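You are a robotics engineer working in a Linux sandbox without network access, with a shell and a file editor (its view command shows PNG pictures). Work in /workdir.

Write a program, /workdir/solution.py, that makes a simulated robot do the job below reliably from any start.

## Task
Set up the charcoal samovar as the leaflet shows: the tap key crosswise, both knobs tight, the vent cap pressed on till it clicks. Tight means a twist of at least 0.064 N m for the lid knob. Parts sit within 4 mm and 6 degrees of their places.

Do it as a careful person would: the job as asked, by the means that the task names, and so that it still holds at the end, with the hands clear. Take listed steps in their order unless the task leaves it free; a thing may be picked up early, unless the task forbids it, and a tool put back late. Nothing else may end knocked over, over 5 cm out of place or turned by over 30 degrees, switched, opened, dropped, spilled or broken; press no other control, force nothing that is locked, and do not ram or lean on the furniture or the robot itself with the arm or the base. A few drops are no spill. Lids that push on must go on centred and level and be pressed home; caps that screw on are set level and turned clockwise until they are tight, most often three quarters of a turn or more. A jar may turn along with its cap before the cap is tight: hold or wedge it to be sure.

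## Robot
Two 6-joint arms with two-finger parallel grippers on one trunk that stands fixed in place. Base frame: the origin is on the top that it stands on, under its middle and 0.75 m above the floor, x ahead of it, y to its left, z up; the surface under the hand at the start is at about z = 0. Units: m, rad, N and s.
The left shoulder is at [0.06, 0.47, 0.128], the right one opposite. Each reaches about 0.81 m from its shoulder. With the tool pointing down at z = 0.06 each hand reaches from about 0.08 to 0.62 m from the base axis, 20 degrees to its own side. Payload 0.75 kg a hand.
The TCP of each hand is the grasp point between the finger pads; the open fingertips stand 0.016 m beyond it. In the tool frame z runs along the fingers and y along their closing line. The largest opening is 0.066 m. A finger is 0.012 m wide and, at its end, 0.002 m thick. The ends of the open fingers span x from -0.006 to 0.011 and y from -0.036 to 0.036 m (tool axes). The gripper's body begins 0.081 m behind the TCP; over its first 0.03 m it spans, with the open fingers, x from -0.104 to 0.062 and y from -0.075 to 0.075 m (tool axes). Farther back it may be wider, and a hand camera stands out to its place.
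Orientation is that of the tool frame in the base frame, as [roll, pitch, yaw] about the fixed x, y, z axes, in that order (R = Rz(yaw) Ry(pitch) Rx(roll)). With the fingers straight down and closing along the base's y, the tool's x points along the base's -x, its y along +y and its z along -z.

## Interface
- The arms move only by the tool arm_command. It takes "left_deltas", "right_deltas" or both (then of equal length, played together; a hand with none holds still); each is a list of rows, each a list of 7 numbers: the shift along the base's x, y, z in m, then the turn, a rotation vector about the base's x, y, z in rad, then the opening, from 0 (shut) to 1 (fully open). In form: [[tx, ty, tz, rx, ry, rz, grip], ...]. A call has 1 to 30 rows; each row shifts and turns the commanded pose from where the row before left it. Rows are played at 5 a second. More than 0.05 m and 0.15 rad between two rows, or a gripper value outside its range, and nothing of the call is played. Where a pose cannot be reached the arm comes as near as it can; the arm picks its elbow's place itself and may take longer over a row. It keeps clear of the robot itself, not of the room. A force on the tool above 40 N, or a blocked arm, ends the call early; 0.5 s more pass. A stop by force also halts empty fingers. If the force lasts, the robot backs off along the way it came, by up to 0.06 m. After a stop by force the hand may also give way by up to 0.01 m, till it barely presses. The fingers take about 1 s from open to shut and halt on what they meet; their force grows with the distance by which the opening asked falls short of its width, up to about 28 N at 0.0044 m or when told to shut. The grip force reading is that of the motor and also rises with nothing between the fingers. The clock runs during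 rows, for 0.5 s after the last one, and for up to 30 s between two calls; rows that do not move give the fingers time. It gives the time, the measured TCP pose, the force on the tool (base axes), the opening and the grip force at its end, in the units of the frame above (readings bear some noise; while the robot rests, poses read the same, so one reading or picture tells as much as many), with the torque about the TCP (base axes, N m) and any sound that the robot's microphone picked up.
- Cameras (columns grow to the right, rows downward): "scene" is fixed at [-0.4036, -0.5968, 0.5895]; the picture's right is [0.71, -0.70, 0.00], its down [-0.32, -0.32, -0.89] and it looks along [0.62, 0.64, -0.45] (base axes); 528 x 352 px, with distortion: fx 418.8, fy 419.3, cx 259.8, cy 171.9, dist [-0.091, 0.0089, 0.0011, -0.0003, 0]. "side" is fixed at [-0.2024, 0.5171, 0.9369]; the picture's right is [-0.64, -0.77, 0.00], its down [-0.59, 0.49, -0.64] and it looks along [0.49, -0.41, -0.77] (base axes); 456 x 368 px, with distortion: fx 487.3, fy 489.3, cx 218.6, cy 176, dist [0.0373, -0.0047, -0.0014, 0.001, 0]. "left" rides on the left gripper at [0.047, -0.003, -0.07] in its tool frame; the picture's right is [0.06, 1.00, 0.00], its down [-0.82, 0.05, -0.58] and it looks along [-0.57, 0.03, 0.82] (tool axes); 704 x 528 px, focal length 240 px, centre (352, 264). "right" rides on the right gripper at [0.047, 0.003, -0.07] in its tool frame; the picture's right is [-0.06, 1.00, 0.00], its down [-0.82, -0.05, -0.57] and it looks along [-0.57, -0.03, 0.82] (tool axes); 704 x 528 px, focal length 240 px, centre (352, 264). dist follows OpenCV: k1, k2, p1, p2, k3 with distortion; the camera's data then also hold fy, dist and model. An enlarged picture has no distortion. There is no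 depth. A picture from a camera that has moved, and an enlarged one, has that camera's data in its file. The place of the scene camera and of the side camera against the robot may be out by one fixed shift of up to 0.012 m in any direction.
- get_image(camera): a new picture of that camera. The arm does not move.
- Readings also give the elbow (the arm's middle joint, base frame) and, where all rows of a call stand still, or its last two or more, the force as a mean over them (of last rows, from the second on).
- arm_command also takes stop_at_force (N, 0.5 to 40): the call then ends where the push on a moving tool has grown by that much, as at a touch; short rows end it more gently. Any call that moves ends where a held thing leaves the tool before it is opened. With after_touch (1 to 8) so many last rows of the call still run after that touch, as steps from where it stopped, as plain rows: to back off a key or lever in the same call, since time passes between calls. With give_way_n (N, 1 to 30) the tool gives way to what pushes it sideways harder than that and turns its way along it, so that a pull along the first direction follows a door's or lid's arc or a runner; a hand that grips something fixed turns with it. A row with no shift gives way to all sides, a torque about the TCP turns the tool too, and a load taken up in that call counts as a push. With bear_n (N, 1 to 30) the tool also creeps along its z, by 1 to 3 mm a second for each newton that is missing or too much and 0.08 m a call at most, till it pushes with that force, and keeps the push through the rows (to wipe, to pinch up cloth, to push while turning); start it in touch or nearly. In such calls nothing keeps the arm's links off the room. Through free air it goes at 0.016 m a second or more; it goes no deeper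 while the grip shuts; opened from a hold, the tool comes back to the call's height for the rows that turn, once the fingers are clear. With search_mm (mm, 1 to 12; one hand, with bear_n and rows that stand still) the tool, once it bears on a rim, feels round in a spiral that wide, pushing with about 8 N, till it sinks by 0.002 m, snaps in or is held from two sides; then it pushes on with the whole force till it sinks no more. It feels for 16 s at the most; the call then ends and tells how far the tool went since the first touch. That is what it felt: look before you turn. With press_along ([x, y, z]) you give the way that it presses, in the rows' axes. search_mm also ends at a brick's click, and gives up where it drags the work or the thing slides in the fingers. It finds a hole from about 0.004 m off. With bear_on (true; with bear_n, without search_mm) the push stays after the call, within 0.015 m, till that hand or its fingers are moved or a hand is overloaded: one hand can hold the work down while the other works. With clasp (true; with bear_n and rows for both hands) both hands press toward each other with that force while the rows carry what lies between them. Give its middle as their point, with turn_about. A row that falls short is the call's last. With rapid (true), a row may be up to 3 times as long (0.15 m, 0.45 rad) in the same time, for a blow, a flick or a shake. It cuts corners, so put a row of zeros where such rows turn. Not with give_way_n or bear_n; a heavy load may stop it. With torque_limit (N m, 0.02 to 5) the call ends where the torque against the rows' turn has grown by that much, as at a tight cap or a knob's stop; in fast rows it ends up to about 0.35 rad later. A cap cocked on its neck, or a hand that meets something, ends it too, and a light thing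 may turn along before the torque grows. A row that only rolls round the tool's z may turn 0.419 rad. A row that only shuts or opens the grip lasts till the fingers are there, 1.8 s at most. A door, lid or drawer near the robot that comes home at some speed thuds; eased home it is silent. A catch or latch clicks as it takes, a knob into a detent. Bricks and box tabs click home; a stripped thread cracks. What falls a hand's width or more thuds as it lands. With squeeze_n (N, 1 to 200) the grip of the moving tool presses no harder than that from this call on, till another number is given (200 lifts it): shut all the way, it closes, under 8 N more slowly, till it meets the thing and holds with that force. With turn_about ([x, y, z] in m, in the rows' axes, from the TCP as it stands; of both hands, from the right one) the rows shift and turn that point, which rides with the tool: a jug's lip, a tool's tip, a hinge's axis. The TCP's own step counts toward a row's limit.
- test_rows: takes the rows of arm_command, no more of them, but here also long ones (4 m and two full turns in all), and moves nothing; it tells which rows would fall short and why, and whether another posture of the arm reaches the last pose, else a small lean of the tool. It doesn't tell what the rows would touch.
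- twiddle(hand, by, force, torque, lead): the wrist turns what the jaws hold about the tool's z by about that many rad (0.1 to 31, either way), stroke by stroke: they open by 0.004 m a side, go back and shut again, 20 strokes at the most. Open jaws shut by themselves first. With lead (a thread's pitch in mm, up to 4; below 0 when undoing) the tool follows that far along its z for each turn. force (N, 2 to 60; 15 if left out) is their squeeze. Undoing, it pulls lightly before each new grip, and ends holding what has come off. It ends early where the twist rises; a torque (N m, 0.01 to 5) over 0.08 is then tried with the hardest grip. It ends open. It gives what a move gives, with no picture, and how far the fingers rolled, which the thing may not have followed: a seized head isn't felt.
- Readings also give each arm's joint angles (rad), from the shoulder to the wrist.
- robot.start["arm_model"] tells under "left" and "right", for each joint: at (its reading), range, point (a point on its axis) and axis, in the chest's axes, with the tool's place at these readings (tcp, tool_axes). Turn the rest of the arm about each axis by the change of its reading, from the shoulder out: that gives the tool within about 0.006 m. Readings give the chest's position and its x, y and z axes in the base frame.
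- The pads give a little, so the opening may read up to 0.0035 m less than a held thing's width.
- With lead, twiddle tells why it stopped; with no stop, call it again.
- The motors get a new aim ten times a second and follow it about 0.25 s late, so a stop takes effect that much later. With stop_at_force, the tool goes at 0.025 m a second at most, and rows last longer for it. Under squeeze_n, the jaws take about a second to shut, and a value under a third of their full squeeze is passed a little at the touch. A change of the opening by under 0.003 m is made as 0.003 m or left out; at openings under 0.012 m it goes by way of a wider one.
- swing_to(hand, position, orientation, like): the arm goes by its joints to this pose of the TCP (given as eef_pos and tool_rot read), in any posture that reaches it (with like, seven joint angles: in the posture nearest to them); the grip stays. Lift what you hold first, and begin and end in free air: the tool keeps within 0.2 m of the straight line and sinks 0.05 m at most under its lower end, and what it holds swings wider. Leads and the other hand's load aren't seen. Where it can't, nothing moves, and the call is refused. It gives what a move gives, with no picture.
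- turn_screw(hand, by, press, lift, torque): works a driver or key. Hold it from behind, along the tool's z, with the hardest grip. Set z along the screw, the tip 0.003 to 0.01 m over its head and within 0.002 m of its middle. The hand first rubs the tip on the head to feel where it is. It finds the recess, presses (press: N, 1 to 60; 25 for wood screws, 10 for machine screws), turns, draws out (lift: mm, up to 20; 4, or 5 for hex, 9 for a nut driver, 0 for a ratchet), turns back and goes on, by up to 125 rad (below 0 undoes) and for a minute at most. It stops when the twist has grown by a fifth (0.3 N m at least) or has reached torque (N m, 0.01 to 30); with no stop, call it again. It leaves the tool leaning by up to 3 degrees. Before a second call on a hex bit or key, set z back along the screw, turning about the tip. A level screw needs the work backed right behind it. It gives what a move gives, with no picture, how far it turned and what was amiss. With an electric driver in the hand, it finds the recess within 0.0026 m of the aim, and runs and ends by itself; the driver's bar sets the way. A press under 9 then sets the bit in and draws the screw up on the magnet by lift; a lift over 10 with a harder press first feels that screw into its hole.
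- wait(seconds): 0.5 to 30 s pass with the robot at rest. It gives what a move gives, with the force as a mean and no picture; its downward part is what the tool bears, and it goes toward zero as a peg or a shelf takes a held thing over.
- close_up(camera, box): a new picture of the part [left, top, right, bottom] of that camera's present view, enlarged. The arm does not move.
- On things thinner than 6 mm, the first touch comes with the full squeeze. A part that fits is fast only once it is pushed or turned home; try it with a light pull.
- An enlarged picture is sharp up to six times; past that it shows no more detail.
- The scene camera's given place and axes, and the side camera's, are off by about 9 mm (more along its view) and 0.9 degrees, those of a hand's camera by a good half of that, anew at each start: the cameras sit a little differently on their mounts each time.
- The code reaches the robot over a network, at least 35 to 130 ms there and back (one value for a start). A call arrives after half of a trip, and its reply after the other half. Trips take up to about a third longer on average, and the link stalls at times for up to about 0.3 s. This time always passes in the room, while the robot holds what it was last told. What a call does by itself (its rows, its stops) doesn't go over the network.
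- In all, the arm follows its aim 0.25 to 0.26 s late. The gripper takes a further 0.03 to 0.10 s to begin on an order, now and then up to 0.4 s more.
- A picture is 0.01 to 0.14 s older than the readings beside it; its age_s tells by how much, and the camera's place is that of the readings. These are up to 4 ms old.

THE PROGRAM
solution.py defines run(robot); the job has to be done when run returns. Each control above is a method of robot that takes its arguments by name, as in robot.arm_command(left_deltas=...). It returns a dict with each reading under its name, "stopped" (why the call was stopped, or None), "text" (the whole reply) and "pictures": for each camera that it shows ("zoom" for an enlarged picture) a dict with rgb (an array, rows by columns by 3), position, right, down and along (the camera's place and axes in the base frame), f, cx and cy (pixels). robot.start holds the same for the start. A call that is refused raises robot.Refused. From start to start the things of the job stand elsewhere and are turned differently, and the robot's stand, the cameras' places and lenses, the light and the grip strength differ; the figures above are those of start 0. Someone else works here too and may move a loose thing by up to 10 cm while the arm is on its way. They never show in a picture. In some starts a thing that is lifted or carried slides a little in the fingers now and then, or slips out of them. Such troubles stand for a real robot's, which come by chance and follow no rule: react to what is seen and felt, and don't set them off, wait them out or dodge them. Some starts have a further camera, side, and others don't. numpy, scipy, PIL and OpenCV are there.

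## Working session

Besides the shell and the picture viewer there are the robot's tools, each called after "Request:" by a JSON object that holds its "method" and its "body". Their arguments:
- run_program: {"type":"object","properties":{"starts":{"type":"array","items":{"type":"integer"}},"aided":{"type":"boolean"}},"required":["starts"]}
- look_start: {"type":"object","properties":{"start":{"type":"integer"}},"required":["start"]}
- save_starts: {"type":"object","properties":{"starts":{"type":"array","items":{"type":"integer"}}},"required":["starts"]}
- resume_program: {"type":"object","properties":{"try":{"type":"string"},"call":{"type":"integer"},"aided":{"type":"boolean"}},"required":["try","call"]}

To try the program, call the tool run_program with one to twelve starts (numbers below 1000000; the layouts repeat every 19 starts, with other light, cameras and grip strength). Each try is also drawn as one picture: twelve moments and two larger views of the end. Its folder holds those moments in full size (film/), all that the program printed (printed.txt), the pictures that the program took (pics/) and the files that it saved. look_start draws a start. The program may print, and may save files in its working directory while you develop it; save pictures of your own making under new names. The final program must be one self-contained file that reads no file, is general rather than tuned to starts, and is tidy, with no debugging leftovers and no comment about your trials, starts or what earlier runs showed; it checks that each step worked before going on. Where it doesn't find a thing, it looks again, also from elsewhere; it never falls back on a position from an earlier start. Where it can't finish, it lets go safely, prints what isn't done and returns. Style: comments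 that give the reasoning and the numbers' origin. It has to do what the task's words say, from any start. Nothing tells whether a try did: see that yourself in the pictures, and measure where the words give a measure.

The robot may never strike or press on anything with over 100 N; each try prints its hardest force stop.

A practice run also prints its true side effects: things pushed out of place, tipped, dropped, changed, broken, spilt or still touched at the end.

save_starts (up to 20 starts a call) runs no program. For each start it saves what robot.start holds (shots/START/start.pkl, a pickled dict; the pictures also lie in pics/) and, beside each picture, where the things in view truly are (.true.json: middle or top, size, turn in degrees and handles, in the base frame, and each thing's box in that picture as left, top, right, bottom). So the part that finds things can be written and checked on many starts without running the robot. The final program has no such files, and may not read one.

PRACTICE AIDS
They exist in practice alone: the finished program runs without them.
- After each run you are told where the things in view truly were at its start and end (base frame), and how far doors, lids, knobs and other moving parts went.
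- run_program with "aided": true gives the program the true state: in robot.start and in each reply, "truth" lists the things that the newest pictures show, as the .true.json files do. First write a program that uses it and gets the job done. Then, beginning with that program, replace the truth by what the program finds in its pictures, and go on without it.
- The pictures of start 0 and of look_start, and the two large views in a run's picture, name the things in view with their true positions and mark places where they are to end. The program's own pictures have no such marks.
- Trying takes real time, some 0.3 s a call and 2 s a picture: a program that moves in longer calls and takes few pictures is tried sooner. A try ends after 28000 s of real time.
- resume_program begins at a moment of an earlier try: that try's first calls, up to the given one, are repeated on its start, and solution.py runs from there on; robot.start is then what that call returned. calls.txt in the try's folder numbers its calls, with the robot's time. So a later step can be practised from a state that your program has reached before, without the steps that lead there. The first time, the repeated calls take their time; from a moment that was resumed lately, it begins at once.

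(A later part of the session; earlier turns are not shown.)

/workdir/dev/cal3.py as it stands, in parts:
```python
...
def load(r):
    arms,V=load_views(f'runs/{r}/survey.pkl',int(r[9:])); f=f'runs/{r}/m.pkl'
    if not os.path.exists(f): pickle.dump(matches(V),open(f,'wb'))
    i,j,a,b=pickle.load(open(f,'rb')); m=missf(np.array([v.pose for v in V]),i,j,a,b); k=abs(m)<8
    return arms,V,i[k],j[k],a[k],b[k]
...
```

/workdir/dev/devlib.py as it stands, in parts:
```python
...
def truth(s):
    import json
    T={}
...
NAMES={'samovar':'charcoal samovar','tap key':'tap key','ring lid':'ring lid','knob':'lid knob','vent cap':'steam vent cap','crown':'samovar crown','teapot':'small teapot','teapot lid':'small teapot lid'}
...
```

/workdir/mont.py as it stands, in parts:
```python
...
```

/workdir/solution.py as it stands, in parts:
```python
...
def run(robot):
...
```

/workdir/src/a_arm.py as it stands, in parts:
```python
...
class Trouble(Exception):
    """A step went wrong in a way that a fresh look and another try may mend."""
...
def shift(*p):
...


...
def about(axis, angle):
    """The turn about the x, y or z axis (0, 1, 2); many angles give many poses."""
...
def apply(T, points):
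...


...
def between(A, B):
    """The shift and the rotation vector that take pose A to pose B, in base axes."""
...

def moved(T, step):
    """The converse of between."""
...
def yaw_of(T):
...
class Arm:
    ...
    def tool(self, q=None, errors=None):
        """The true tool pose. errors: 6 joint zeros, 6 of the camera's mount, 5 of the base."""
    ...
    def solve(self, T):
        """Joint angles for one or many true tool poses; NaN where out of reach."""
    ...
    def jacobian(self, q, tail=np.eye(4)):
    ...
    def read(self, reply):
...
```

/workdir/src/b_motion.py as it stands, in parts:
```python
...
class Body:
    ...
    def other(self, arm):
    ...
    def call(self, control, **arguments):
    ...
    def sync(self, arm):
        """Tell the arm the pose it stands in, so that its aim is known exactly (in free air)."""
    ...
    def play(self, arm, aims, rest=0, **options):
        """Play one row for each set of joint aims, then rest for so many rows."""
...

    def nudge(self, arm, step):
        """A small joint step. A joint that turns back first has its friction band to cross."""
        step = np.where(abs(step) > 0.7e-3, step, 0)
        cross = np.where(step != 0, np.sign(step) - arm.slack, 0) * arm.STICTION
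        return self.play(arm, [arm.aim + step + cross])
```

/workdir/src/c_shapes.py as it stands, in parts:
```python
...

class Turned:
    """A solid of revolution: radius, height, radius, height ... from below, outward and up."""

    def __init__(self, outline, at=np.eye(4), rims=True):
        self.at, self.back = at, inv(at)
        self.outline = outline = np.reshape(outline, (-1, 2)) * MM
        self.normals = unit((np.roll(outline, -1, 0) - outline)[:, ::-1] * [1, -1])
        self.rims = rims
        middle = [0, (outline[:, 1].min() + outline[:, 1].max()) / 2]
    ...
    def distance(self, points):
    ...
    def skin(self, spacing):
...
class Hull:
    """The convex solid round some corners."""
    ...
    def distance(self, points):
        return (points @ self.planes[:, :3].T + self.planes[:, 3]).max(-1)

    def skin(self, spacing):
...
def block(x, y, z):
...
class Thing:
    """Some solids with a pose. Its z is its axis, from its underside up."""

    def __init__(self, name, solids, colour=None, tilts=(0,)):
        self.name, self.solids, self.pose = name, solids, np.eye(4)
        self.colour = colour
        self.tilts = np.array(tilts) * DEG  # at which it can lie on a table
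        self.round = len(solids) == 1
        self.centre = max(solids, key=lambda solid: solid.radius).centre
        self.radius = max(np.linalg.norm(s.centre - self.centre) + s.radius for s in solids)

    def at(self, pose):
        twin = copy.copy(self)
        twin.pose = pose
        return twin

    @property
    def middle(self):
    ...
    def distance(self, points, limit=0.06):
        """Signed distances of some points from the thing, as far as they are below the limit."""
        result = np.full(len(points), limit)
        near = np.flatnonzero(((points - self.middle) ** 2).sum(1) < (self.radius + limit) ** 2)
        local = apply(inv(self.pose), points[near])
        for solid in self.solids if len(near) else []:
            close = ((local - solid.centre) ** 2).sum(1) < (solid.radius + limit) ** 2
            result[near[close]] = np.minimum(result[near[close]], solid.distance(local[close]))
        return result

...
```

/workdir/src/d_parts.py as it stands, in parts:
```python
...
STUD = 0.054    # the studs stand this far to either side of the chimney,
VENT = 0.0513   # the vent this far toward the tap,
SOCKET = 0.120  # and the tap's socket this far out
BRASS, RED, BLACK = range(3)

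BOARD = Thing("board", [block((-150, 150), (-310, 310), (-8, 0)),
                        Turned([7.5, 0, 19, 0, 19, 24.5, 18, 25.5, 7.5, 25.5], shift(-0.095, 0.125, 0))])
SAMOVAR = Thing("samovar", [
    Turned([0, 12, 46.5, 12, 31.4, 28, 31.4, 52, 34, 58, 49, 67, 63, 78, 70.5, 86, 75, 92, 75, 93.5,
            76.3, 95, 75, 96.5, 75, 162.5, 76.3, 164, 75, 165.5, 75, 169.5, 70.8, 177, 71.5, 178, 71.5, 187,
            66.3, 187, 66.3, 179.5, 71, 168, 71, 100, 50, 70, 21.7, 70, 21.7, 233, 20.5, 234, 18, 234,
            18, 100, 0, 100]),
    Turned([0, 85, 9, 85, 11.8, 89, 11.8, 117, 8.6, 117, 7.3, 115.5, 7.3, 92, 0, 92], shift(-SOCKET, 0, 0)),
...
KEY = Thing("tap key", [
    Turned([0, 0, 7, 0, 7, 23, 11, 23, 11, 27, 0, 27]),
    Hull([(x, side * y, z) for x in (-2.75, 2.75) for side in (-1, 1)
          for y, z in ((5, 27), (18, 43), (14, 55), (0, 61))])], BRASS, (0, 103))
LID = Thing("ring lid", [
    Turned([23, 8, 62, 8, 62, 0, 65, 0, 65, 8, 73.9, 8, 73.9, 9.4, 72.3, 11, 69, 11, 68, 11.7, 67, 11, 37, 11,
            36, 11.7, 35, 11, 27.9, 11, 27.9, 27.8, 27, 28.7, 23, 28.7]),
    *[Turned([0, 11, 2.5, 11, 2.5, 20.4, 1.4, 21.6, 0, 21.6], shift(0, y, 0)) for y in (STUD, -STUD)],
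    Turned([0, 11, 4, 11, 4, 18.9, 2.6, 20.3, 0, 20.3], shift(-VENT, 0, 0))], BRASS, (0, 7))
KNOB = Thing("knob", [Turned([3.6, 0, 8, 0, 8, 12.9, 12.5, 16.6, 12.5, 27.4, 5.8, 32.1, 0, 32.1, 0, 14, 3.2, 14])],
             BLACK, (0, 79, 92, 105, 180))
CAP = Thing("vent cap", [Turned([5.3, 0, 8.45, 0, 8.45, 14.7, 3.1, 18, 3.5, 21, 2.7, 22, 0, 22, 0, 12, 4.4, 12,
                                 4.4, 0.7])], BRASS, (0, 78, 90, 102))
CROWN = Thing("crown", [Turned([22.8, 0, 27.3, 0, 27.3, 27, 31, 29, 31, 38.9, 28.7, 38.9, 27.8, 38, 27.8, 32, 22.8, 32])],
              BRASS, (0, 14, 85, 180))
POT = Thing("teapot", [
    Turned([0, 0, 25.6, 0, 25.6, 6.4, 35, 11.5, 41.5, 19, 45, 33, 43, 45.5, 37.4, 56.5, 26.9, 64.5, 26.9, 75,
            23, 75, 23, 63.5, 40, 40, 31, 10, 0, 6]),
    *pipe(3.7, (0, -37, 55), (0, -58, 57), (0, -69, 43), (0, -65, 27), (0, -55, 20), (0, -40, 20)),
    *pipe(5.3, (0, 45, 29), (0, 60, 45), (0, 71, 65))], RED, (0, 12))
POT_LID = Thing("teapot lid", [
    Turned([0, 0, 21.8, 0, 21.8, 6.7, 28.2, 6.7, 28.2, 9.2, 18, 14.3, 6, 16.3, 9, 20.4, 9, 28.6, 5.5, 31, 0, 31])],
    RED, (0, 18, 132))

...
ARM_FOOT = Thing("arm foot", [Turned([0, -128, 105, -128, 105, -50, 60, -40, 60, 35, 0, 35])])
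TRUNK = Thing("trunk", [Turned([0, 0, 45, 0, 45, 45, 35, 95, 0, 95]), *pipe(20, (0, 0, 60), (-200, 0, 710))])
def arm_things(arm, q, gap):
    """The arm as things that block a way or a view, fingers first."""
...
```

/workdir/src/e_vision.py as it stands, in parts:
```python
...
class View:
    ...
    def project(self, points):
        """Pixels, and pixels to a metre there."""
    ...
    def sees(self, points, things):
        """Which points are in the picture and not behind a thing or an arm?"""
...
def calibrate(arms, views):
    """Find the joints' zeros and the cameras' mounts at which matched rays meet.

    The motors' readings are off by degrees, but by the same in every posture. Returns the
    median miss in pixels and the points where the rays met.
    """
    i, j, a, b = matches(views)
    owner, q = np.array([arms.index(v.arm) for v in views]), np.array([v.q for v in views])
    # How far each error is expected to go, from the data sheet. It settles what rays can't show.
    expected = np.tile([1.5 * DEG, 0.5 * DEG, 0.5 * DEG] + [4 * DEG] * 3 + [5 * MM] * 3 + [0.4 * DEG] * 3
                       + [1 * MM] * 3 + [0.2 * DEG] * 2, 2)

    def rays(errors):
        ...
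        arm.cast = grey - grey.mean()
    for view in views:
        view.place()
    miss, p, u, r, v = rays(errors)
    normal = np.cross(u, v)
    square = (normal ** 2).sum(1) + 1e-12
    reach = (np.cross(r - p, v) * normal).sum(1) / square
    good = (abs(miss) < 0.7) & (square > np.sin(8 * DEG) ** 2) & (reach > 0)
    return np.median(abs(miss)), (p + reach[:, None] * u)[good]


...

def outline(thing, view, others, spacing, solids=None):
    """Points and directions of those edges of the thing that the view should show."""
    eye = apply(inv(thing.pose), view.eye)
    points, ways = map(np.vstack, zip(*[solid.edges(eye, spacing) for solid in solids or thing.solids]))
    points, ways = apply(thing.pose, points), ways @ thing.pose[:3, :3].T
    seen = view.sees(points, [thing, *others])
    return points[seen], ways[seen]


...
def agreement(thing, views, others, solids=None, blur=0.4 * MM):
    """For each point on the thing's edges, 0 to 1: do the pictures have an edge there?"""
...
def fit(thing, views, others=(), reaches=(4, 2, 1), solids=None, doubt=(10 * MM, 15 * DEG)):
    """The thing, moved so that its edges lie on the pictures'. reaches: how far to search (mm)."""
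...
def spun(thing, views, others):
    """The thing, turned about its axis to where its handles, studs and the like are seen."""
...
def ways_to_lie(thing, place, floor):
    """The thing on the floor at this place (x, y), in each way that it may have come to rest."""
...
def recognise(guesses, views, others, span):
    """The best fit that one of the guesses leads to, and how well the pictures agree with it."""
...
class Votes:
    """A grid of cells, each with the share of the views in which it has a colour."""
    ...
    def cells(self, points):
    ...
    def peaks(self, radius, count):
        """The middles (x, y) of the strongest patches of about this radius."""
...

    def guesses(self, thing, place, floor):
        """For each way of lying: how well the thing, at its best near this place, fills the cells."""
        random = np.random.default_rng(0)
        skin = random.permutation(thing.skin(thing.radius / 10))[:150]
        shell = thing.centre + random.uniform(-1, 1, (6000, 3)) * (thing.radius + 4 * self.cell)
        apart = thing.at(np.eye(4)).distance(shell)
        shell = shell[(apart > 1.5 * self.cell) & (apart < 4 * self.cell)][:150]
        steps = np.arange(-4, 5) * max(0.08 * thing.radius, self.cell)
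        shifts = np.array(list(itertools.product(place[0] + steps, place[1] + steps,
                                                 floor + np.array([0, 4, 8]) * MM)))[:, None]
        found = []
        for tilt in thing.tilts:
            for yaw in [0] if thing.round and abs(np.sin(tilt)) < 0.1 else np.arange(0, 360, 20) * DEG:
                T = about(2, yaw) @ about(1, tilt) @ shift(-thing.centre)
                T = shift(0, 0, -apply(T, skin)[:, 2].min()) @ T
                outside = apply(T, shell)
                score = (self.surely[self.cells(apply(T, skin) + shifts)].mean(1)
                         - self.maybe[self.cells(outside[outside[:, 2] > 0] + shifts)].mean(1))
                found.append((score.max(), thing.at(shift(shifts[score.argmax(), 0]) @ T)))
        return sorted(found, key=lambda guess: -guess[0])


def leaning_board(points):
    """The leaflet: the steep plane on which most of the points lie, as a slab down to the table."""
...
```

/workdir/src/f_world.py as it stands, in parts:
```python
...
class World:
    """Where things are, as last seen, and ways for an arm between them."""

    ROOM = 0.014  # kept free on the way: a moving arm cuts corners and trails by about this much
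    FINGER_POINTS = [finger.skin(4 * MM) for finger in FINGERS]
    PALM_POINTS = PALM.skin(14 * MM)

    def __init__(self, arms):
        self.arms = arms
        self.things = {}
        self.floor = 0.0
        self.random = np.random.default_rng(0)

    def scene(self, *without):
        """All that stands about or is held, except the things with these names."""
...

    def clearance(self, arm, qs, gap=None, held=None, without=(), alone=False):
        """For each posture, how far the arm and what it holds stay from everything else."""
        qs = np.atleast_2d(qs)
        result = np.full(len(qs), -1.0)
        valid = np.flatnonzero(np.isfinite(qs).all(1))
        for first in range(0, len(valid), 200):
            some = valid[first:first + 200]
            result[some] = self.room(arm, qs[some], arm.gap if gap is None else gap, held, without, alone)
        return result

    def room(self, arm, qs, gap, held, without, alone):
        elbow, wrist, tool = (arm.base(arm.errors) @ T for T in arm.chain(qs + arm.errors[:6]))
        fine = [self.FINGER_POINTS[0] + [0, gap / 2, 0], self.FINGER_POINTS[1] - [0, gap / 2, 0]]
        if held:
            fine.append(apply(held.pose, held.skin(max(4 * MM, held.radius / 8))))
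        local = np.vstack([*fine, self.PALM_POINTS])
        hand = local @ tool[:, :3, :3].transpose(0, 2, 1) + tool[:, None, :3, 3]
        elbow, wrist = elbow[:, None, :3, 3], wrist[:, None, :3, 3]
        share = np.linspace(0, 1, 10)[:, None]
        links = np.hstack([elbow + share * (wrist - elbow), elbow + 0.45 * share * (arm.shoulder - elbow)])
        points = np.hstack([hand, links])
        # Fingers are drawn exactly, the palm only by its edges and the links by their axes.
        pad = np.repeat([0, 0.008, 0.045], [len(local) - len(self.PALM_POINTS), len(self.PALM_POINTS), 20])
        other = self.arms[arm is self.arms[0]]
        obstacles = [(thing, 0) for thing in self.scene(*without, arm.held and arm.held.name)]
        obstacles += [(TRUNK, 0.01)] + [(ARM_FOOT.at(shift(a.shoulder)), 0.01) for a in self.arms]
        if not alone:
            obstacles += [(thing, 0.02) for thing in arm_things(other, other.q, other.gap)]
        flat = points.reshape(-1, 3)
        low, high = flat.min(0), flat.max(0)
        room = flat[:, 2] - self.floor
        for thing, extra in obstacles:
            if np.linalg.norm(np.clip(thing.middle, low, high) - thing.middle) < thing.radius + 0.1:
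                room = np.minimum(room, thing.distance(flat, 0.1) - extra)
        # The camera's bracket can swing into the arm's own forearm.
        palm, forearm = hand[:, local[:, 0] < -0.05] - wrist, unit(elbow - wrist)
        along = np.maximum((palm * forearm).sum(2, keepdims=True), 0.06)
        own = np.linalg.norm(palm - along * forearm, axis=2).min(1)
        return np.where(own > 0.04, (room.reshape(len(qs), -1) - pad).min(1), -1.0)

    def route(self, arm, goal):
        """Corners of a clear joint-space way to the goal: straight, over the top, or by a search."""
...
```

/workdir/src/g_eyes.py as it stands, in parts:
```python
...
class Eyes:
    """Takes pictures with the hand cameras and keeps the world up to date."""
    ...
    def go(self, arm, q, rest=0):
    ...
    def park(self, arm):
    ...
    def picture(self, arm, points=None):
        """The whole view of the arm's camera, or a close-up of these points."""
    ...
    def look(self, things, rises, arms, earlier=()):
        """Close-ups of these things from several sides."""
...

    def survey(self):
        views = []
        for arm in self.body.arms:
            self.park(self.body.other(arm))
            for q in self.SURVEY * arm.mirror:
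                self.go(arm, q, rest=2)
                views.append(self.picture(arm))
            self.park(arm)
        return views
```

```bash
cd /workdir && python3 - <<'E'
p='src/b_motion.py'; s=open(p).read()
a=s.index('    def nudge(')
s=s[:a]+'''    def step(self, arm, step, rows):
        """Move the joints by this much. One that turns back first has its friction band to cross."""
        cross = 0.8 * np.where(step != 0, np.sign(step) - arm.slack, 0) * arm.STICTION
        stopped = self.play(arm, arm.aim + cross + np.linspace(0, 1, rows + 1)[1:, None] * step, rest=2)
        if stopped:
            raise Trouble(f"the {arm.name} arm was stopped: {stopped}")

    def nudge(self, arm, goal, tip, slop=(0.4 * MM, 0.8 * MM, 0.4 * DEG)):
        """A small step that brings the tip (a pose in the tool frame) nearer to where the goal puts it.

        Every joint that moves adds its own scatter, so only those move that are worth it, and
        none if all is as good as the slop (sideways, in height, in angle) asks. Tells if any did.
        """
        weight = 1 / np.repeat(slop, (2, 1, 3))
        miss = between(arm.tool() @ tip, goal @ tip) * weight
        J = arm.jacobian(arm.q + arm.errors[:6], tip) * weight[:, None]

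        def cost(step):
            # A joint's aim comes in steps of 1.5 mrad, and its band is known to about a fifth.
            scatter = (step != 0) * (1.2e-3 + 0.2 * abs(np.sign(step) - arm.slack) * arm.STICTION + 0.1 * abs(step))
            return ((miss - J @ step) ** 2).sum() + ((J * scatter) ** 2).sum()

        steps = [np.linalg.solve((J * some).T @ (J * some) + np.eye(6) / 0.1 ** 2, (J * some).T @ miss)
                 for some in itertools.product((0, 1), repeat=6)]
        step = min(steps, key=cost)
        if cost(step) > cost(steps[0]) - 1:
            return False
        self.step(arm, step, 1 + int(abs(step).max() / 0.015))
        return True

    def settle(self, arm, goal, tip=np.eye(4)):
        for _ in range(10):
            if not self.nudge(arm, goal, tip):
                break

    def glide(self, arm, goal, tip=np.eye(4), stride=0.012, last=2 * MM):
        """Go straight to the tool pose goal in ever shorter steps. Tells if nothing was in the way."""
        first = arm.tool() @ tip
        way = between(first, goal @ tip)
        length = max(np.linalg.norm(way[:3]), 0.1 * np.linalg.norm(way[3:]), 1e-6)
        done, stalls = 0.0, 0
        while done < length - 0.7 * last:
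            ahead = min(length, done + (last if stalls else np.clip(0.5 * (length - done), last, stride)))
            pose = moved(first, way * ahead / length) @ inv(tip)
            if ahead - done > 4 * MM:
                q = arm.solve(pose)
                if not np.isfinite(q).all():
                    raise Trouble(f"the {arm.name} arm can't reach along its line")
                self.step(arm, np.where(abs(q - arm.q) > 2e-3, q - arm.q, 0), 1 + int((ahead - done) / (6 * MM)))
            else:
                self.nudge(arm, pose, tip, (0.4 * MM, 0.4 * MM, 0.4 * DEG))
            scale = np.array([1, 1, 1, 0.1, 0.1, 0.1])
            now = length * (between(first, arm.tool() @ tip) * scale) @ (way * scale) / ((way * scale) ** 2).sum()
            stalls = stalls + 1 if now - done < 0.25 * (ahead - done) else 0
            done = now
            if stalls == 4:
                return False
        return True

    def grip(self, arm, gap, squeeze=None):
        """Open to this gap, or shut (0) with this force; the gap that came of it."""
        arm.opening = float(min(gap / FULL_GAP, 1))
        self.call("arm_command", **{arm.name + "_deltas": [[0.0] * 6 + [arm.opening]] * 3},
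                  **({"squeeze_n": squeeze} if squeeze else {}))
        return arm.gap
'''
open(p,'w').write(s)

p='src/d_parts.py'; s=open(p).read()
s=s.replace('''BOARD = Thing("board", [block((-150, 150), (-310, 310), (-8, 0)),
                        Turned([7.5, 0, 19, 0, 19, 24.5, 18, 25.5, 7.5, 25.5], shift(-0.095, 0.125, 0))])
''','''BOARD = Thing("board", [block((-150, 150), (-310, 310), (-8, 0))])
STAND = Thing("key stand", [Turned([7.5, 0, 19, 0, 19, 24.5, 18, 25.5, 7.5, 25.5], shift(-0.095, 0.125, 0))])
''')
open(p,'w').write(s)

p='src/g_eyes.py'; s=open(p).read()
a=s.index('    def survey(self):')
s=s[:a]+'''    def survey(self, arms):
        views = []
        for arm in arms:
            self.park(self.body.other(arm))
            for q in self.SURVEY * arm.mirror:
                if self.world.clearance(arm, q)[0] > 0.01:
                    self.go(arm, q, rest=2)
                    views.append(self.picture(arm))
        return views

    def take_stock(self, parts):
        """Calibrate the arms, then find the leaflet, the samovar, the board and these parts."""
        world, arms = self.world, self.body.arms
        # Till something is known, stay out of the room that the job's things could take up.
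        world.things = {"unknown": Thing("unknown", [
            block((140, 800), (-250, 250), (0, 255)), block((340, 800), (-600, 600), (0, 265)),
            block((-100, 800), (-350, 350), (0, 100)), block((150, 800), (-600, 600), (0, 100))])}
        for arm in arms:
            self.body.sync(arm)
        views = self.survey(arms)
        self.park(arms[1])
        leaflet = leaning_board(calibrate(arms, views))
        world.things = {leaflet.name: leaflet} if leaflet else {}
        others = world.blinds()
        # Only the samovar's brass stands higher than 0.1 m.
        place = Votes(views, BRASS, others, (0, -0.4, 0.1), (0.6, 0.4, 0.26), 0.008).peaks(0.075, 1)[0]
        samovar = SAMOVAR.at(shift(*place, 0.008))
        best = clearest(samovar, views, others, 8)
        samovar = fit(samovar, best, others, (25, 18, 12, 8, 5, 3), samovar.solids[:1], (15 * MM, 1 * DEG))
        samovar = spun(samovar, best[:5], others)
        if agreement(samovar, best, others, blur=0.8 * MM).mean() < 0.35:
            raise Trouble("the samovar isn't to be seen")
        board = BOARD.at(shift(samovar.pose[:3, 3]) @ about(2, yaw_of(samovar.pose)) @ shift(-0.035, 0, 0))
        board = fit(board, views, [samovar, *others], (20, 12, 6, 3, 2))
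        level = shift(*board.pose[:2, 3], samovar.pose[2, 3]) @ about(2, yaw_of(board.pose))
        world.floor = level[2, 3] - 0.008
        for thing in (samovar, BOARD.at(level), STAND.at(level)):
            world.things[thing.name] = thing
        for part in parts:
            world.things[part.name] = self.sightings(part, views)[0]
        for part in sorted(parts, key=lambda part: -world.things[part.name].middle[1]):
            self.find(part.name)

    def sightings(self, part, views):
        """Where the part's colour shows in these views apart from what is known; likeliest first."""
        floor = self.world.floor
        votes = Votes(views, part.colour, self.world.blinds(part.name), (-0.1, -0.5, floor),
                      (0.65, 0.5, floor + 2 * part.centre[2] + 0.03), np.clip(part.radius / 12, 3 * MM, 10 * MM))
        guesses = [votes.guess(part, place, floor) for place in votes.peaks(part.radius, 5)]
        return [thing for _, thing in sorted(guesses, key=lambda guess: -guess[0])]

    def inspect(self, guess):
        """The part, exactly, if it lies about where it is guessed to."""
        world = self.world
        world.things[guess.name] = guess
        arm = min(self.body.arms, key=lambda arm: np.linalg.norm(arm.shoulder - guess.middle))
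        self.park(self.body.other(arm))
        views = self.look([guess], (70, 45, 45), [arm])
        span = 0.012 + 0.2 * guess.radius
        guesses = [guess, *ways_to_lie(guess, guess.middle[:2], world.floor + 0.005)]
        thing, merit = recognise(guesses, views, world.blinds(guess.name), (span, span, 0.007))
        return thing if merit > SURE else None

    def find(self, name):
        """Look closely at a part; if it isn't where it was, look for it everywhere."""
        world = self.world
        last = world.things[name]
        thing = self.inspect(last)
        for _ in range(2):
            if not thing:
                guesses = self.sightings(last, self.survey(self.body.arms))
                thing = next(filter(None, map(self.inspect, guesses[:3])), None)
        if not thing:
            raise Trouble(f"the {name} isn't to be seen")
        world.things[name] = thing
        return thing
'''
open(p,'w').write(s)

p='src/f_world.py'; s=open(p).read()
s=s.replace('''    def clearance(''','''    def blinds(self, *without):
        """All that can block a view of the other things."""
        return self.scene("board", *without) + [TRUNK] + [ARM_FOOT.at(shift(a.shoulder)) for a in self.arms]

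    def clearance(''',1)
open(p,'w').write(s)

p='src/e_vision.py'; s=open(p).read()
s=s.replace("    return np.median(abs(miss)), (p + reach[:, None] * u)[good]","    return (p + reach[:, None] * u)[good]")
s=s.replace("Returns the\n    median miss in pixels and the points where the rays met.","Returns the\n    points where the rays met.")
s=s.replace('''    def guesses(self, thing, place, floor):
        """For each way of lying: how well the thing, at its best near this place, fills the cells."""''','''    def guess(self, thing, place, floor):
        """How well the thing, lying at its best near this place, fills the cells, and the thing so."""''')
s=s.replace("        return sorted(found, key=lambda guess: -guess[0])","        return max(found, key=lambda guess: guess[0])")
s=s.replace("np.arange(0, 360, 20) * DEG:\n                T = about(2, yaw) @ about(1, tilt) @ shift(-thing.centre)\n                T = shift(0, 0, -apply","np.arange(0, 360, 30) * DEG:\n                T = about(2, yaw) @ about(1, tilt) @ shift(-thing.centre)\n                T = shift(0, 0, -apply")
s=s.replace('''def outline(thing''','''SURE = 0.48  # a part's mean agreement is 0.55 to 0.85 where it is, and under 0.4 on anything else


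def clearest(thing, views, others, count):
    """Those views that show the thing largest and most whole."""
    points = apply(thing.pose, thing.skin(thing.radius / 2))
    return sorted(views, key=lambda v: -v.sees(points, others).mean() * v.project(thing.middle)[1])[:count]


def outline(thing''',1)
open(p,'w').write(s)
E
cat > src/h_hands.py <<'E'


# ---------------------------------------------------------------- taking and setting down

class Grasp:
    """A way to hold a part: the tool's pose in the part's frame, and the width between the pads."""

    def __init__(self, arm, pose, width, lean):
        self.arm, self.pose, self.width, self.lean = arm, pose, width, lean
        self.opening = FULL_GAP  # with which to come to the part
        self.goal = None         # the pose in which to set the part down


def holds(part, leans):
    """All grasps of a part whose closing line crosses its axis: poses, widths, leans and costs."""
    found = []
    for height, width, bearings in GRIPS[part.kind]:
        for lean in np.array(leans) * DEG:
            # The pads' middle line is 2.5 mm off the TCP. Deep grips are firmer, shallow ones reach lower.
            for depth in (6, 9, 12, 14):
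                pose = shift(0, 0, height * MM) @ about(1, lean) @ DOWN @ shift(-2.5 * MM, 0, -depth * MM)
                poses = about(2, np.array(bearings) * DEG) @ pose
                for pose in poses:
                    fingers = np.vstack([points + [0, side * width * MM / 2, 0]
                                         for points, side in zip(World.FINGER_POINTS, (1, -1))])
                    if part.at(inv(pose)).distance(fingers).min() > -0.6 * MM:
                        found.append((pose, width * MM, lean, abs(lean) / (40 * DEG) + (depth - 6) / 10))
    return [np.array(column) for column in zip(*found)]
E
grep -n "self.name, self.solids" src/c_shapes.py
```

```text
125:        self.name, self.solids, self.pose = name, solids, np.eye(4)
```

```bash
cd /workdir && head -5 runs/013_start0/calls.txt; tail -3 runs/013_start0/calls.txt; ls runs/013_start0 runs/013_start0/pics | head -30; du -sh runs; df -h /workdir | tail -1
```

```text
1 0.8 s swing_to
2 1.6 s swing_to
3 4.0 s arm_command
4 6.2 s arm_command
5 6.3 s get_image
108 250.0 s close_up
109 256.9 s arm_command
110 256.9 s close_up
runs/013_start0:
P.npy
calls.txt
cap.pkl
crown.pkl
film
film.png
key.pkl
knob1.pkl
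knob2.pkl
lid.pkl
m.pkl
pics
pot.pkl
potlid.pkl
printed.txt
rough.pkl
solution.py
survey.pkl

runs/013_start0/pics:
000_left.json
000_left.png
000_right.json
000_right.png
000_scene.json
000_scene.png
000_side.json
000_side.png
006_left.json
1.3G	runs
/dev/vda        252G  2.8G   79G   4% /
```

```bash
cd /workdir && cat > src/h_plans.py <<'E'


# ---------------------------------------------------------------- choosing grasps

class Grasps:
    """All ways to hold a part with the closing line across its axis.

    Each is the tool's pose in the part's frame. Those of one group differ only by a turn of the
    part that leaves it looking the same, so a part taken with one may be set down with another.
    """

    def __init__(self, part):
        self.part, rows = part, []
        bearings = np.arange(0, 360, 15)
        for grip, (height, width, allowed) in enumerate(part.grips):
            fingers = np.vstack([points + [0, side * width * MM / 2, 0]
                                 for points, side in zip(World.FINGER_POINTS, (1, -1))])
            # The pads' middle line is 2.5 mm off the TCP. Deep grips are firmer, shallow ones reach lower.
            for lean, depth, bearing in itertools.product(range(-60, 61, 5), (7, 10, 13), allowed or bearings):
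                pose = (about(2, bearing * DEG) @ shift(0, 0, height * MM) @ about(1, lean * DEG) @ DOWN
                        @ shift(-2.5 * MM, 0, -depth * MM))
                if part.at(inv(pose)).distance(fingers).min() > -0.6 * MM:
                    rows.append((pose, width * MM, abs(lean) * DEG, abs(lean) / 30 + (depth - 7) / 8,
                                 hash((grip, lean, depth, bearing % part.symmetry))))
        self.poses, self.widths, self.leans, self.costs, self.groups = map(np.array, zip(*rows))


class Station:
    """A place where an arm takes a part or sets it down, and what each grasp costs there."""

    BACK = 0.035  # the hand comes and goes along its fingers by this much

    def __init__(self, world, arm, grasps, pose, rise, taking):
        self.world, self.arm, self.grasps, self.pose, self.taking = world, arm, grasps, pose, taking
        self.rise = rise  # the part goes up or comes down by this much
        tools = pose @ grasps.poses
        self.qs = arm.solve(np.array([tools, tools @ shift(0, 0, -0.008), tools @ shift(0, 0, -self.BACK),
                                      shift(0, 0, rise) @ tools]))
        # Corrections need some travel left in every joint, and most of all in the elbow.
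        spare = np.minimum(self.qs - arm.low, arm.high - self.qs).min(0)
        rough = (4 * np.maximum(0, 0.25 - spare)).sum(1)
        self.rough = np.where(abs(self.qs - self.qs[0]).max((0, 2)) < 0.7, rough, np.inf)
        self.known = {}

    def best(self, members):
        """The least cost among these grasps of one group, the grasp, and the gap to open to."""
        members = members[np.isfinite(self.rough[members])]
        key = self.grasps.groups[members[0]]
        if key not in self.known:
            self.known[key] = self.weigh(members)
        return self.known[key]

    def weigh(self, members):
        world, arm, part = self.world, self.arm, self.grasps.part
        width, best = self.grasps.widths[members[0]], (np.inf, None, None)
        about_it = world.imagine(part.at(self.pose))
        for gap in {min(FULL_GAP, width + extra) for extra in (0.009, 0.016, 0.03)}:
            room = np.array([about_it.clearance(arm, qs[members], gap, alone=True) for qs in self.qs[:3]])
            for k in np.flatnonzero((room > [[1.2 * MM], [1.5 * MM], [6 * MM]]).all(0)):
                cost = self.rough[members[k]] + (4 * MM / (room[:2, k] + 1 * MM)).sum()
                if cost < best[0]:
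                    held = part.at(inv(self.grasps.poses[members[k]]))
                    if world.clearance(arm, self.qs[3, members[k]], width, held, [part.name], True)[0] > 4 * MM:
                        best = (cost, members[k], gap)
        return best


class Move:
    """One carry of a part: the arm, the part in the tool frame, where it goes, the gaps at both ends."""

    def __init__(self, cost, start, end, taken, put):
        grasps = start.grasps
        self.cost, self.arm, self.width = cost, start.arm, grasps.widths[taken[1]]
        self.grasp = grasps.poses[taken[1]]
        self.goal = end.pose @ grasps.poses[put[1]] @ inv(self.grasp)
        self.gaps, self.rises = (taken[2], put[2]), (start.rise, end.rise)


def best_move(starts, ends, lean=np.pi):
    """The cheapest carry from one station to the other (given for each arm), or None."""
    best = None
    for start, end in zip(starts, ends):
        grasps = start.grasps
        groups = [np.flatnonzero(grasps.groups == group) for group in np.intersect1d(
            *[grasps.groups[np.isfinite(station.rough) & (grasps.leans <= lean)] for station in (start, end)])]
        # With all the room in the world each end would still cost about 1.
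        bounds = [grasps.costs[g[0]] + start.rough[g].min() + end.rough[g].min() + 1.5 for g in groups]
        for k in np.argsort(bounds):
            if best and bounds[k] > best.cost:
                break
            put = end.best(groups[k])
            taken = start.best(groups[k]) if np.isfinite(put[0]) else put
            cost = grasps.costs[groups[k][0]] + taken[0] + put[0]
            if cost < (best.cost if best else np.inf):
                best = Move(cost, start, end, taken, put)
    return best


def plan(world, part, goal, rise, lean):
    """The next carry on the part's way to its goal, and whether it gets it there.

    If no grasp fits both ends, the part is first stood on a free spot of the board.
    """
    grasps = Grasps.of(part)

    def stations(pose, rise, taking):
        return [Station(world, arm, grasps, pose, rise, taking) for arm in world.arms]

    starts, ends = stations(part.pose, 0.035, True), stations(goal, rise, False)
    move = best_move(starts, ends, lean)
    if move:
        return move, True
    board, options = world.things["board"], []
    foot = part.solids[0].outline[part.solids[0].outline[:, 1] == 0, 0].max()
    skin = part.skin(part.radius / 6)
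    for _ in range(400):
        spot = (board.pose @ shift(*world.random.uniform(-1, 1, 2) * (BOARD_HALF - foot - 0.012), 0)
                @ about(2, world.random.uniform(-np.pi, np.pi)))
        if min(thing.distance(apply(spot, skin)).min() for thing in world.blinds(part.name)) > 0.025:
            there = stations(spot, 0.02, False)
            onward = best_move(there, ends, lean)
            move = onward and best_move(starts, there)
            if move:
                options.append((move.cost + onward.cost + 3 * np.linalg.norm(spot[:3, 3] - part.middle), move))
            if len(options) == 5:
                break
    if not options:
        raise Trouble(f"no grasp takes the {part.name} to its place")
    return min(options, key=lambda option: option[0])[1], False
E
rm src/h_hands.py
python3 - <<'E'
p='src/h_plans.py'; s=open(p).read()
s=s.replace('''        self.poses, self.widths, self.leans, self.costs, self.groups = map(np.array, zip(*rows))
''','''        self.poses, self.widths, self.leans, self.costs, self.groups = map(np.array, zip(*rows))
''').replace("Grasps.of(part)","Grasps(part)")
open(p,'w').write(s)
p='src/f_world.py'; s=open(p).read()
s=s.replace('''    def blinds(''','''    def imagine(self, thing):
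        """The world as it would be with this thing there."""
        twin = copy.copy(self)
        twin.things = {**self.things, thing.name: thing}
        return twin

    def blinds(''',1)
open(p,'w').write(s)
p='src/c_shapes.py'; s=open(p).read()
s=s.replace('''    def __init__(self, name, solids, colour=None, tilts=(0,)):''','''    def __init__(self, name, solids, colour=None, tilts=(0,), grips=(), symmetry=15):''')
s=s.replace('''        self.round = len(solids) == 1
''','''        self.grips = grips                  # height and width (mm), and the bearings that are allowed
        self.symmetry = symmetry            # it looks the same after a turn of so many degrees
        self.round = len(solids) == 1
''')
s=s.replace('''    def at(self, pose):
        twin = copy.copy(self)
        twin.pose = pose
        return twin
''','''    def at(self, pose, name=None):
        twin = copy.copy(self)
        twin.pose, twin.name = pose, name or self.name
        return twin
''')
open(p,'w').write(s)
p='src/d_parts.py'; s=open(p).read()
s=s.replace('''BOARD = Thing("board", [block((-150, 150), (-310, 310), (-8, 0))])''','''BOARD_HALF = np.array([0.15, 0.31])
BOARD = Thing("board", [block(*np.outer(BOARD_HALF / MM, (-1, 1)), (-8, 0))])''')
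s=s.replace("BRASS, (0, 103))","\n    BRASS, (0, 103), [(46, 5.5, (90, 270)), (43, 36, (0, 180))], 180)")
s=s.replace("BRASS, (0, 7))","\n    BRASS, (0, 7), [(22, 55.8, None)], 360)")
s=s.replace("BLACK, (0, 79, 92, 105, 180))","BLACK, (0, 79, 92, 105, 180), [(23, 25, None)])")
s=s.replace("BRASS, (0, 78, 90, 102))","BRASS, (0, 78, 90, 102), [(10, 16.9, None)])")
s=s.replace("BRASS, (0, 14, 85, 180))","BRASS, (0, 14, 85, 180), [(34, 62, None)])")
s=s.replace("RED, (0, 12))","\n    RED, (0, 12), [(71.5, 53.8, None)], 360)")
s=s.replace("RED, (0, 18, 132))","RED, (0, 18, 132), [(25, 18, None)])")
open(p,'w').write(s)
E
cat > /tmp/c.py <<'E'
import sys; sys.path.insert(0,'/workdir/dev')
from draw import *
np.set_printoptions(precision=0)
def world_of(s):
    st=pickle.load(open(f'/workdir/shots/{s}/start.pkl','rb')); arms=[Arm(n,st) for n in('left','right')]; w=World(arms); T=truth(s); k=0
    for a in arms: a.q=Eyes.REST*a.mirror
    c=[t for t in T if t['name']=='charcoal samovar'][0]['centre']; S=shift(c[0]+.041,c[1],.008)
    for t in (SAMOVAR.at(S),BOARD.at(S@shift(-.035,0,0)),STAND.at(S@shift(-.035,0,0))): w.things[t.name]=t
    for P in (KEY,LID,KNOB,CAP,CROWN,POT,POT_LID):
        for i,t in enumerate([t for t in T if t['name']==NAMES[P.name]]):
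            R=about(2,(t['yaw']+90)*DEG)@about(1,t['tilt']*DEG) if t['tilt']>60 or P.round else about(2,(t['yaw']+90)*DEG)
            sk=P.skin(.003); p=shift(t['centre'])@R@shift(-(sk.min(0)+sk.max(0))/2); n=P.name+(str(i) if P is KNOB else '')
            z=apply(p,sk); low=min(z[:,2].min(),w.things['board'].distance(z).min()); w.things[n]=P.at(shift(0,0,-low)@p,n)
    l=[t for t in T if 'leaflet' in t['name']][0]['centre']; x,y=l[0]*1e3,l[1]*1e3
    w.things['leaflet']=Thing('leaflet',[Hull([(x+dx,y+dy,z) for dy in(-215,215) for dx,z in((-97,0),(97,0),(30,270),(97,270))])])
    return w,S
if __name__=='__main__':
  for s in map(int,sys.argv[1:]):
    w,S=world_of(s); L=S@shift(0,0,.179)
    for n,g,rise,lean in (('tap key',S@shift(-SOCKET,0,.094),.035,60),('ring lid',L,.058,60),('knob0',L@shift(0,STUD,.011),.022,10),('knob1',L@shift(0,-STUD,.011),.022,10),('vent cap',L@shift(-VENT,0,.011),.02,25),('crown',S@shift(0,0,.2077),.038,60),('teapot',S@shift(0,0,.2397),.018,60),('teapot lid',S@shift(0,0,.308),.018,60)):
        if n not in w.things: print('  missing',n); continue
        o=[]; t0=time.time()
        try:
          for k in range(3):
            m,final=plan(w,w.things[n],g,rise,lean*DEG+1e-3); w.things[n]=w.things[n].at(m.goal)
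            o.append(f"{m.arm.name[0]} lean {np.arccos(-m.grasp[2,2])/DEG:.0f} cost {m.cost:.1f} gaps {np.array(m.gaps)*1e3-m.width*1e3}"+('' if final else f' at {m.goal[:2,3]*1e3}'))
            if final: break
        except Trouble as e: o.append(str(e)); w.things[n]=w.things[n].at(g)
        print(s,'%-10s'%n,' | '.join(o),'%.0fs'%(time.time()-t0),flush=True)
E
cp /tmp/c.py dev/plantest.py; export OMP_NUM_THREADS=1; (timeout 500 python3 /tmp/c.py 0 3 > /tmp/o1 2>&1 & timeout 500 python3 /tmp/c.py 12 4 > /tmp/o2 2>&1; wait); cat /tmp/o1 /tmp/o2
```

```text
0 tap key    l lean 5 cost 1.4 gaps [30. 30.] 0s
0 ring lid   l lean 20 cost 4.1 gaps [10. 10.] 11s
```

```bash
cd /workdir && cat > /tmp/d.py <<'E'
import sys; sys.path.insert(0,'/workdir/dev')
from plantest import *
import cProfile,pstats
w,S=world_of(0); print(len(w.FINGER_POINTS[0]),len(w.PALM_POINTS))
t=time.time(); G=Grasps(w.things['knob0']); print(len(G.poses),time.time()-t)
t=time.time(); st=Station(w,w.arms[1],G,w.things['knob0'].pose,.035,True); print(np.isfinite(st.rough).sum(),time.time()-t)
q=st.qs[0][np.isfinite(st.rough)][:200]
cProfile.run('w.clearance(w.arms[1],q,.04,alone=True)','/tmp/p'); pstats.Stats('/tmp/p').sort_stats('tottime').print_stats(6)
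t=time.time(); w.clearance(w.arms[1],q[:1],.04,alone=True); print(time.time()-t)
E
OMP_NUM_THREADS=1 python3 /tmp/d.py | grep -v '^$'
```

```text
263 280
1800 0.23070907592773438
338 0.0054247379302978516
Sun Dec 27 18:13:16 2026    /tmp/p
         1679 function calls in 0.327 seconds
   Ordered by: internal time
   List reduced from 115 to 6 due to restriction <6>
   ncalls  tottime  percall  cumtime  percall filename:lineno(function)
       60    0.126    0.002    0.126    0.002 {method 'reduce' of 'numpy.ufunc' objects}
       12    0.112    0.009    0.300    0.025 /workdir/src/c_shapes.py:146(distance)
       86    0.025    0.000    0.025    0.000 /workdir/src/a_arm.py:50(apply)
       32    0.024    0.001    0.039    0.001 /workdir/src/c_shapes.py:37(distance)
        4    0.016    0.004    0.027    0.007 /workdir/src/c_shapes.py:96(distance)
        1    0.011    0.011    0.326    0.326 /workdir/src/f_world.py:43(room)
0.0035533905029296875
```

```bash
cd /workdir && python3 - <<'E'
p='src/c_shapes.py'; s=open(p).read()
s=s.replace("        return (points @ self.planes[:, :3].T + self.planes[:, 3]).max(-1)","        return (self.planes[:, :3] @ points.reshape(-1, 3).T + self.planes[:, 3:]).max(0).reshape(points.shape[:-1])")
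s=s.replace("near = np.flatnonzero(((points - self.middle) ** 2).sum(1) < (self.radius + limit) ** 2)","near = np.flatnonzero(within(points, self.middle, self.radius + limit))")
s=s.replace("close = ((local - solid.centre) ** 2).sum(1) < (solid.radius + limit) ** 2","close = within(local, solid.centre, solid.radius + limit)")
s=s.replace('''class Turned:''','''def within(points, centre, radius):
    return (points - centre) ** 2 @ np.ones(3) < radius ** 2


class Turned:''')
open(p,'w').write(s)
p='src/f_world.py'; s=open(p).read()
a=s.index("        points = np.hstack([hand, links])"); b=s.index("        # The camera's bracket")
s=s[:a]+'''        other = self.arms[arm is self.arms[0]]
        obstacles = [(thing, 0) for thing in self.scene(*without, arm.held and arm.held.name)]
        obstacles += [(TRUNK, 0.01)] + [(ARM_FOOT.at(shift(a.shoulder)), 0.01) for a in self.arms]
        if not alone:
            obstacles += [(thing, 0.02) for thing in arm_things(other, other.q, other.gap)]
        least = np.full(len(qs), self.FAR)
        # Fingers are drawn exactly, the palm only by its edges and the links by their axes.
        count = len(local) - len(self.PALM_POINTS)
        for points, pad in ((hand[:, :count], 0), (hand[:, count:], 0.008), (links, 0.045)):
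            flat = points.reshape(-1, 3)
            low, high = flat.T.copy().min(1), flat.T.copy().max(1)
            room = flat[:, 2] - self.floor
            for thing, extra in obstacles:
                limit = self.FAR + pad + extra
                if np.linalg.norm(np.clip(thing.middle, low, high) - thing.middle) < thing.radius + limit:
                    room = np.minimum(room, thing.distance(flat, limit) - extra)
            least = np.minimum(least, room.reshape(len(qs), -1).min(1) - pad)
'''+s[b:]
s=s.replace("np.where(own > 0.04, (room.reshape(len(qs), -1) - pad).min(1), -1.0)","np.where(own > 0.04, least, -1.0)")
s=s.replace("    FINGER_POINTS =","    FAR = 0.025   # greater distances aren't worked out\n    FINGER_POINTS =")
open(p,'w').write(s)
E
cat >> /tmp/d.py <<'E'
for i in np.flatnonzero(np.isfinite(st.rough)):
    r=[w.clearance(w.arms[1],qs[i],.041,alone=True)[0]*1e3 for qs in st.qs[:3]]
    if G.leans[i]<1.1 and r[0]>-3: print(round(G.leans[i]/DEG),round(G.costs[i],2),np.round(r,1),(st.pose@G.poses[i])[2,:]*100)
E
OMP_NUM_THREADS=1 python3 /tmp/d.py | grep -v '^$' | head -50
```

```text
263 280
1800 0.1888444423675537
338 0.003985166549682617
Sun Dec 27 18:13:33 2026    /tmp/p
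         3633 function calls in 0.052 seconds
   Ordered by: internal time
   List reduced from 114 to 6 due to restriction <6>
   ncalls  tottime  percall  cumtime  percall filename:lineno(function)
      108    0.021    0.000    0.021    0.000 /workdir/src/c_shapes.py:17(within)
       23    0.009    0.000    0.044    0.002 /workdir/src/c_shapes.py:150(distance)
      215    0.005    0.000    0.005    0.000 /workdir/src/a_arm.py:50(apply)
        1    0.005    0.005    0.052    0.052 /workdir/src/f_world.py:44(room)
       79    0.004    0.000    0.005    0.000 /workdir/src/c_shapes.py:41(distance)
        6    0.002    0.000    0.003    0.000 /workdir/src/c_shapes.py:100(distance)
0.003418445587158203
```

```bash
cd /workdir && cat > /tmp/d.py <<'E'
import sys; sys.path.insert(0,'/workdir/dev')
from plantest import *
w,S=world_of(0); G=Grasps(w.things['knob0']); a=w.arms[1]; print(w.things['knob0'].pose*100)
st=Station(w,a,G,w.things['knob0'].pose,.035,True)
I=np.flatnonzero(np.isfinite(st.rough)); r=w.clearance(a,st.qs[0][I],.041,alone=True)
for i in I[np.argsort(-r)[:6]]:
    print(round(G.leans[i]/DEG),round(G.costs[i],2),(st.pose@G.poses[i])[2,:]*100,{n:round(w.clearance(a,st.qs[0][i],.041,without=[k for k in w.things if k!=n],alone=True)[0]*1e3) for n in w.things})
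E
OMP_NUM_THREADS=1 python3 /tmp/d.py
```

```text
[[  -2.  -95.   33.   22.]
 [  -5.   33.   94.  -24.]
 [-100.    0.   -5.    2.]
 [   0.    0.    0.  100.]]
60 2.75 [-48.  50. -72.   3.] {'samovar': 4, 'board': -4, 'key stand': 4, 'tap key': 4, 'ring lid': 4, 'knob0': 4, 'knob1': 4, 'vent cap': 4, 'crown': 4, 'teapot': 4, 'teapot lid': 4, 'leaflet': 4}
55 1.83 [-54.  50. -68.   3.] {'samovar': -1, 'board': -4, 'key stand': 0, 'tap key': 0, 'ring lid': 0, 'knob0': 0, 'knob1': 0, 'vent cap': 0, 'crown': 0, 'teapot': 0, 'teapot lid': 0, 'leaflet': 0}
55 2.58 [-54.  50. -68.   3.] {'samovar': -1, 'board': -4, 'key stand': 4, 'tap key': 4, 'ring lid': 4, 'knob0': 4, 'knob1': 4, 'vent cap': 4, 'crown': 4, 'teapot': 4, 'teapot lid': 4, 'leaflet': 4}
55 2.21 [-54.  50. -68.   3.] {'samovar': -1, 'board': -4, 'key stand': 2, 'tap key': 2, 'ring lid': 2, 'knob0': 2, 'knob1': 2, 'vent cap': 2, 'crown': 2, 'teapot': 2, 'teapot lid': 2, 'leaflet': 2}
60 2.0 [-48.  50. -72.   3.] {'samovar': 0, 'board': -4, 'key stand': 0, 'tap key': 0, 'ring lid': 0, 'knob0': 0, 'knob1': 0, 'vent cap': 0, 'crown': 0, 'teapot': 0, 'teapot lid': 0, 'leaflet': 0}
60 2.38 [-48.  50. -72.   3.] {'samovar': 2, 'board': -4, 'key stand': 2, 'tap key': 2, 'ring lid': 2, 'knob0': 2, 'knob1': 2, 'vent cap': 2, 'crown': 2, 'teapot': 2, 'teapot lid': 2, 'leaflet': 2}
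```

```bash
cd /workdir && python3 - <<'E'
p='src/h_plans.py'; s=open(p).read()
s=s.replace("range(-60, 61, 5)","range(-105, 106, 5)").replace("abs(lean) / 30 +","abs(lean) / 45 +")
s=s.replace("for _ in range(400):","for _ in range(150):")
open(p,'w').write(s)
p='dev/plantest.py'; s=open(p).read()
s=s.replace(",.035,60)",",.035,180)").replace(".022,10)",".022,180)").replace(".02,25)",".02,180)")
s=s.replace("o.append(f\"{m.arm.name[0]} lean {np.arccos(-m.grasp[2,2])/DEG:.0f} cost {m.cost:.1f} gaps {np.array(m.gaps)*1e3-m.width*1e3}\"","o.append(f\"{m.arm.name[0]}{np.arccos(-m.grasp[2,2])/DEG:.0f}/{m.cost:.1f}\"")
s=s.replace("print(s,'%-10s'%n,' | '.join(o),'%.0fs'%(time.time()-t0),flush=True)","print(n[-6:],'>'.join(o),'%.0fs'%(time.time()-t0),end='; ',flush=True)")
s=s.replace("w,S=world_of(s); L=","print('\\n',s,end=' '); w,S=world_of(s); L=").replace("if n not in w.things: print('  missing',n); continue","if n not in w.things: continue").replace("o.append(str(e))","o.append('NONE')")
open(p,'w').write(s)
E
export OMP_NUM_THREADS=1; (timeout 500 python3 dev/plantest.py 0 1 2 3 4 5 6 7 8 9 > /tmp/o1 2>&1 & timeout 500 python3 dev/plantest.py 10 11 12 13 14 15 16 17 18 > /tmp/o2 2>&1; wait); cat /tmp/o1 /tmp/o2
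```

```text
 0 ap key l5/1.3 0s; ng lid l20/3.8 13s; knob0 r75/5.6 20s; knob1 r35/2.8 10s; nt cap r65/5.8 25s; crown l25/5.3 3s; teapot r25/3.7 4s; ot lid r30/2.9 1s; 
 1 ap key l0/1.5 0s; ng lid l5/3.5 23s; knob0 l40/2.9 7s; knob1 l15/1.4 1s; nt cap r55/4.9 25s; crown l10/5.0 4s; teapot r30/3.9 5s; ot lid r35/3.1 2s; 
 2 ap key l0/1.5 0s; ng lid l0/3.3 23s; knob0 l90/4.8 17s; knob1 l10/1.3 0s; 
 10 ap key l5/1.7 0s; ng lid l10/3.6 21s; knob0 l85/4.2 7s; knob1 r45/3.0 13s; nt cap r70/5.3 13s; crown l10/5.0 3s; teapot r55/4.7 3s; ot lid l35/3.2 3s; 
 11 ap key l0/1.5 0s; ng lid l20/3.8 15s; knob0 l70/4.5 19s; knob1 r75/3.6 7s; nt cap r70/5.4 16s; crown l20/5.2 3s; teapot r60/5.7 1s; ot lid r45/3.4 2s; 
 12 ap key l70/5.3 at [257. 244.]>l0/1.1 141s; ng lid l20/3.8 13s; knob0 r55/4.1 12s; knob1 r100/4.5 18s; nt cap l40/4.6 11s; crown l20/5.2 2s; teapot r60/5.2 1s; ot lid r45/3.4 2s; 
 13 ap key l0/1.4 0s; ng lid l20/3.8 12s; knob0 l35/2.9 7s; knob1 r75/4.5 20s; nt cap r60/5.0 16s; crown l20/5.2 3s; teapot r40/4.2 2s; ot lid r45/3.4 2s; 
 14 ap key l0/1.4 0s; ng lid l10/3.6 20s; knob0 l75/3.5 12s; knob1 r105/5.8 18s; nt cap l55/4.9 19s; crown l10/5.0 3s; teapot r50/4.5 3s; ot lid r50/3.6 2s; 
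 15 ap key l0/1.5 0s; ng lid l10/3.6 14s; 
```

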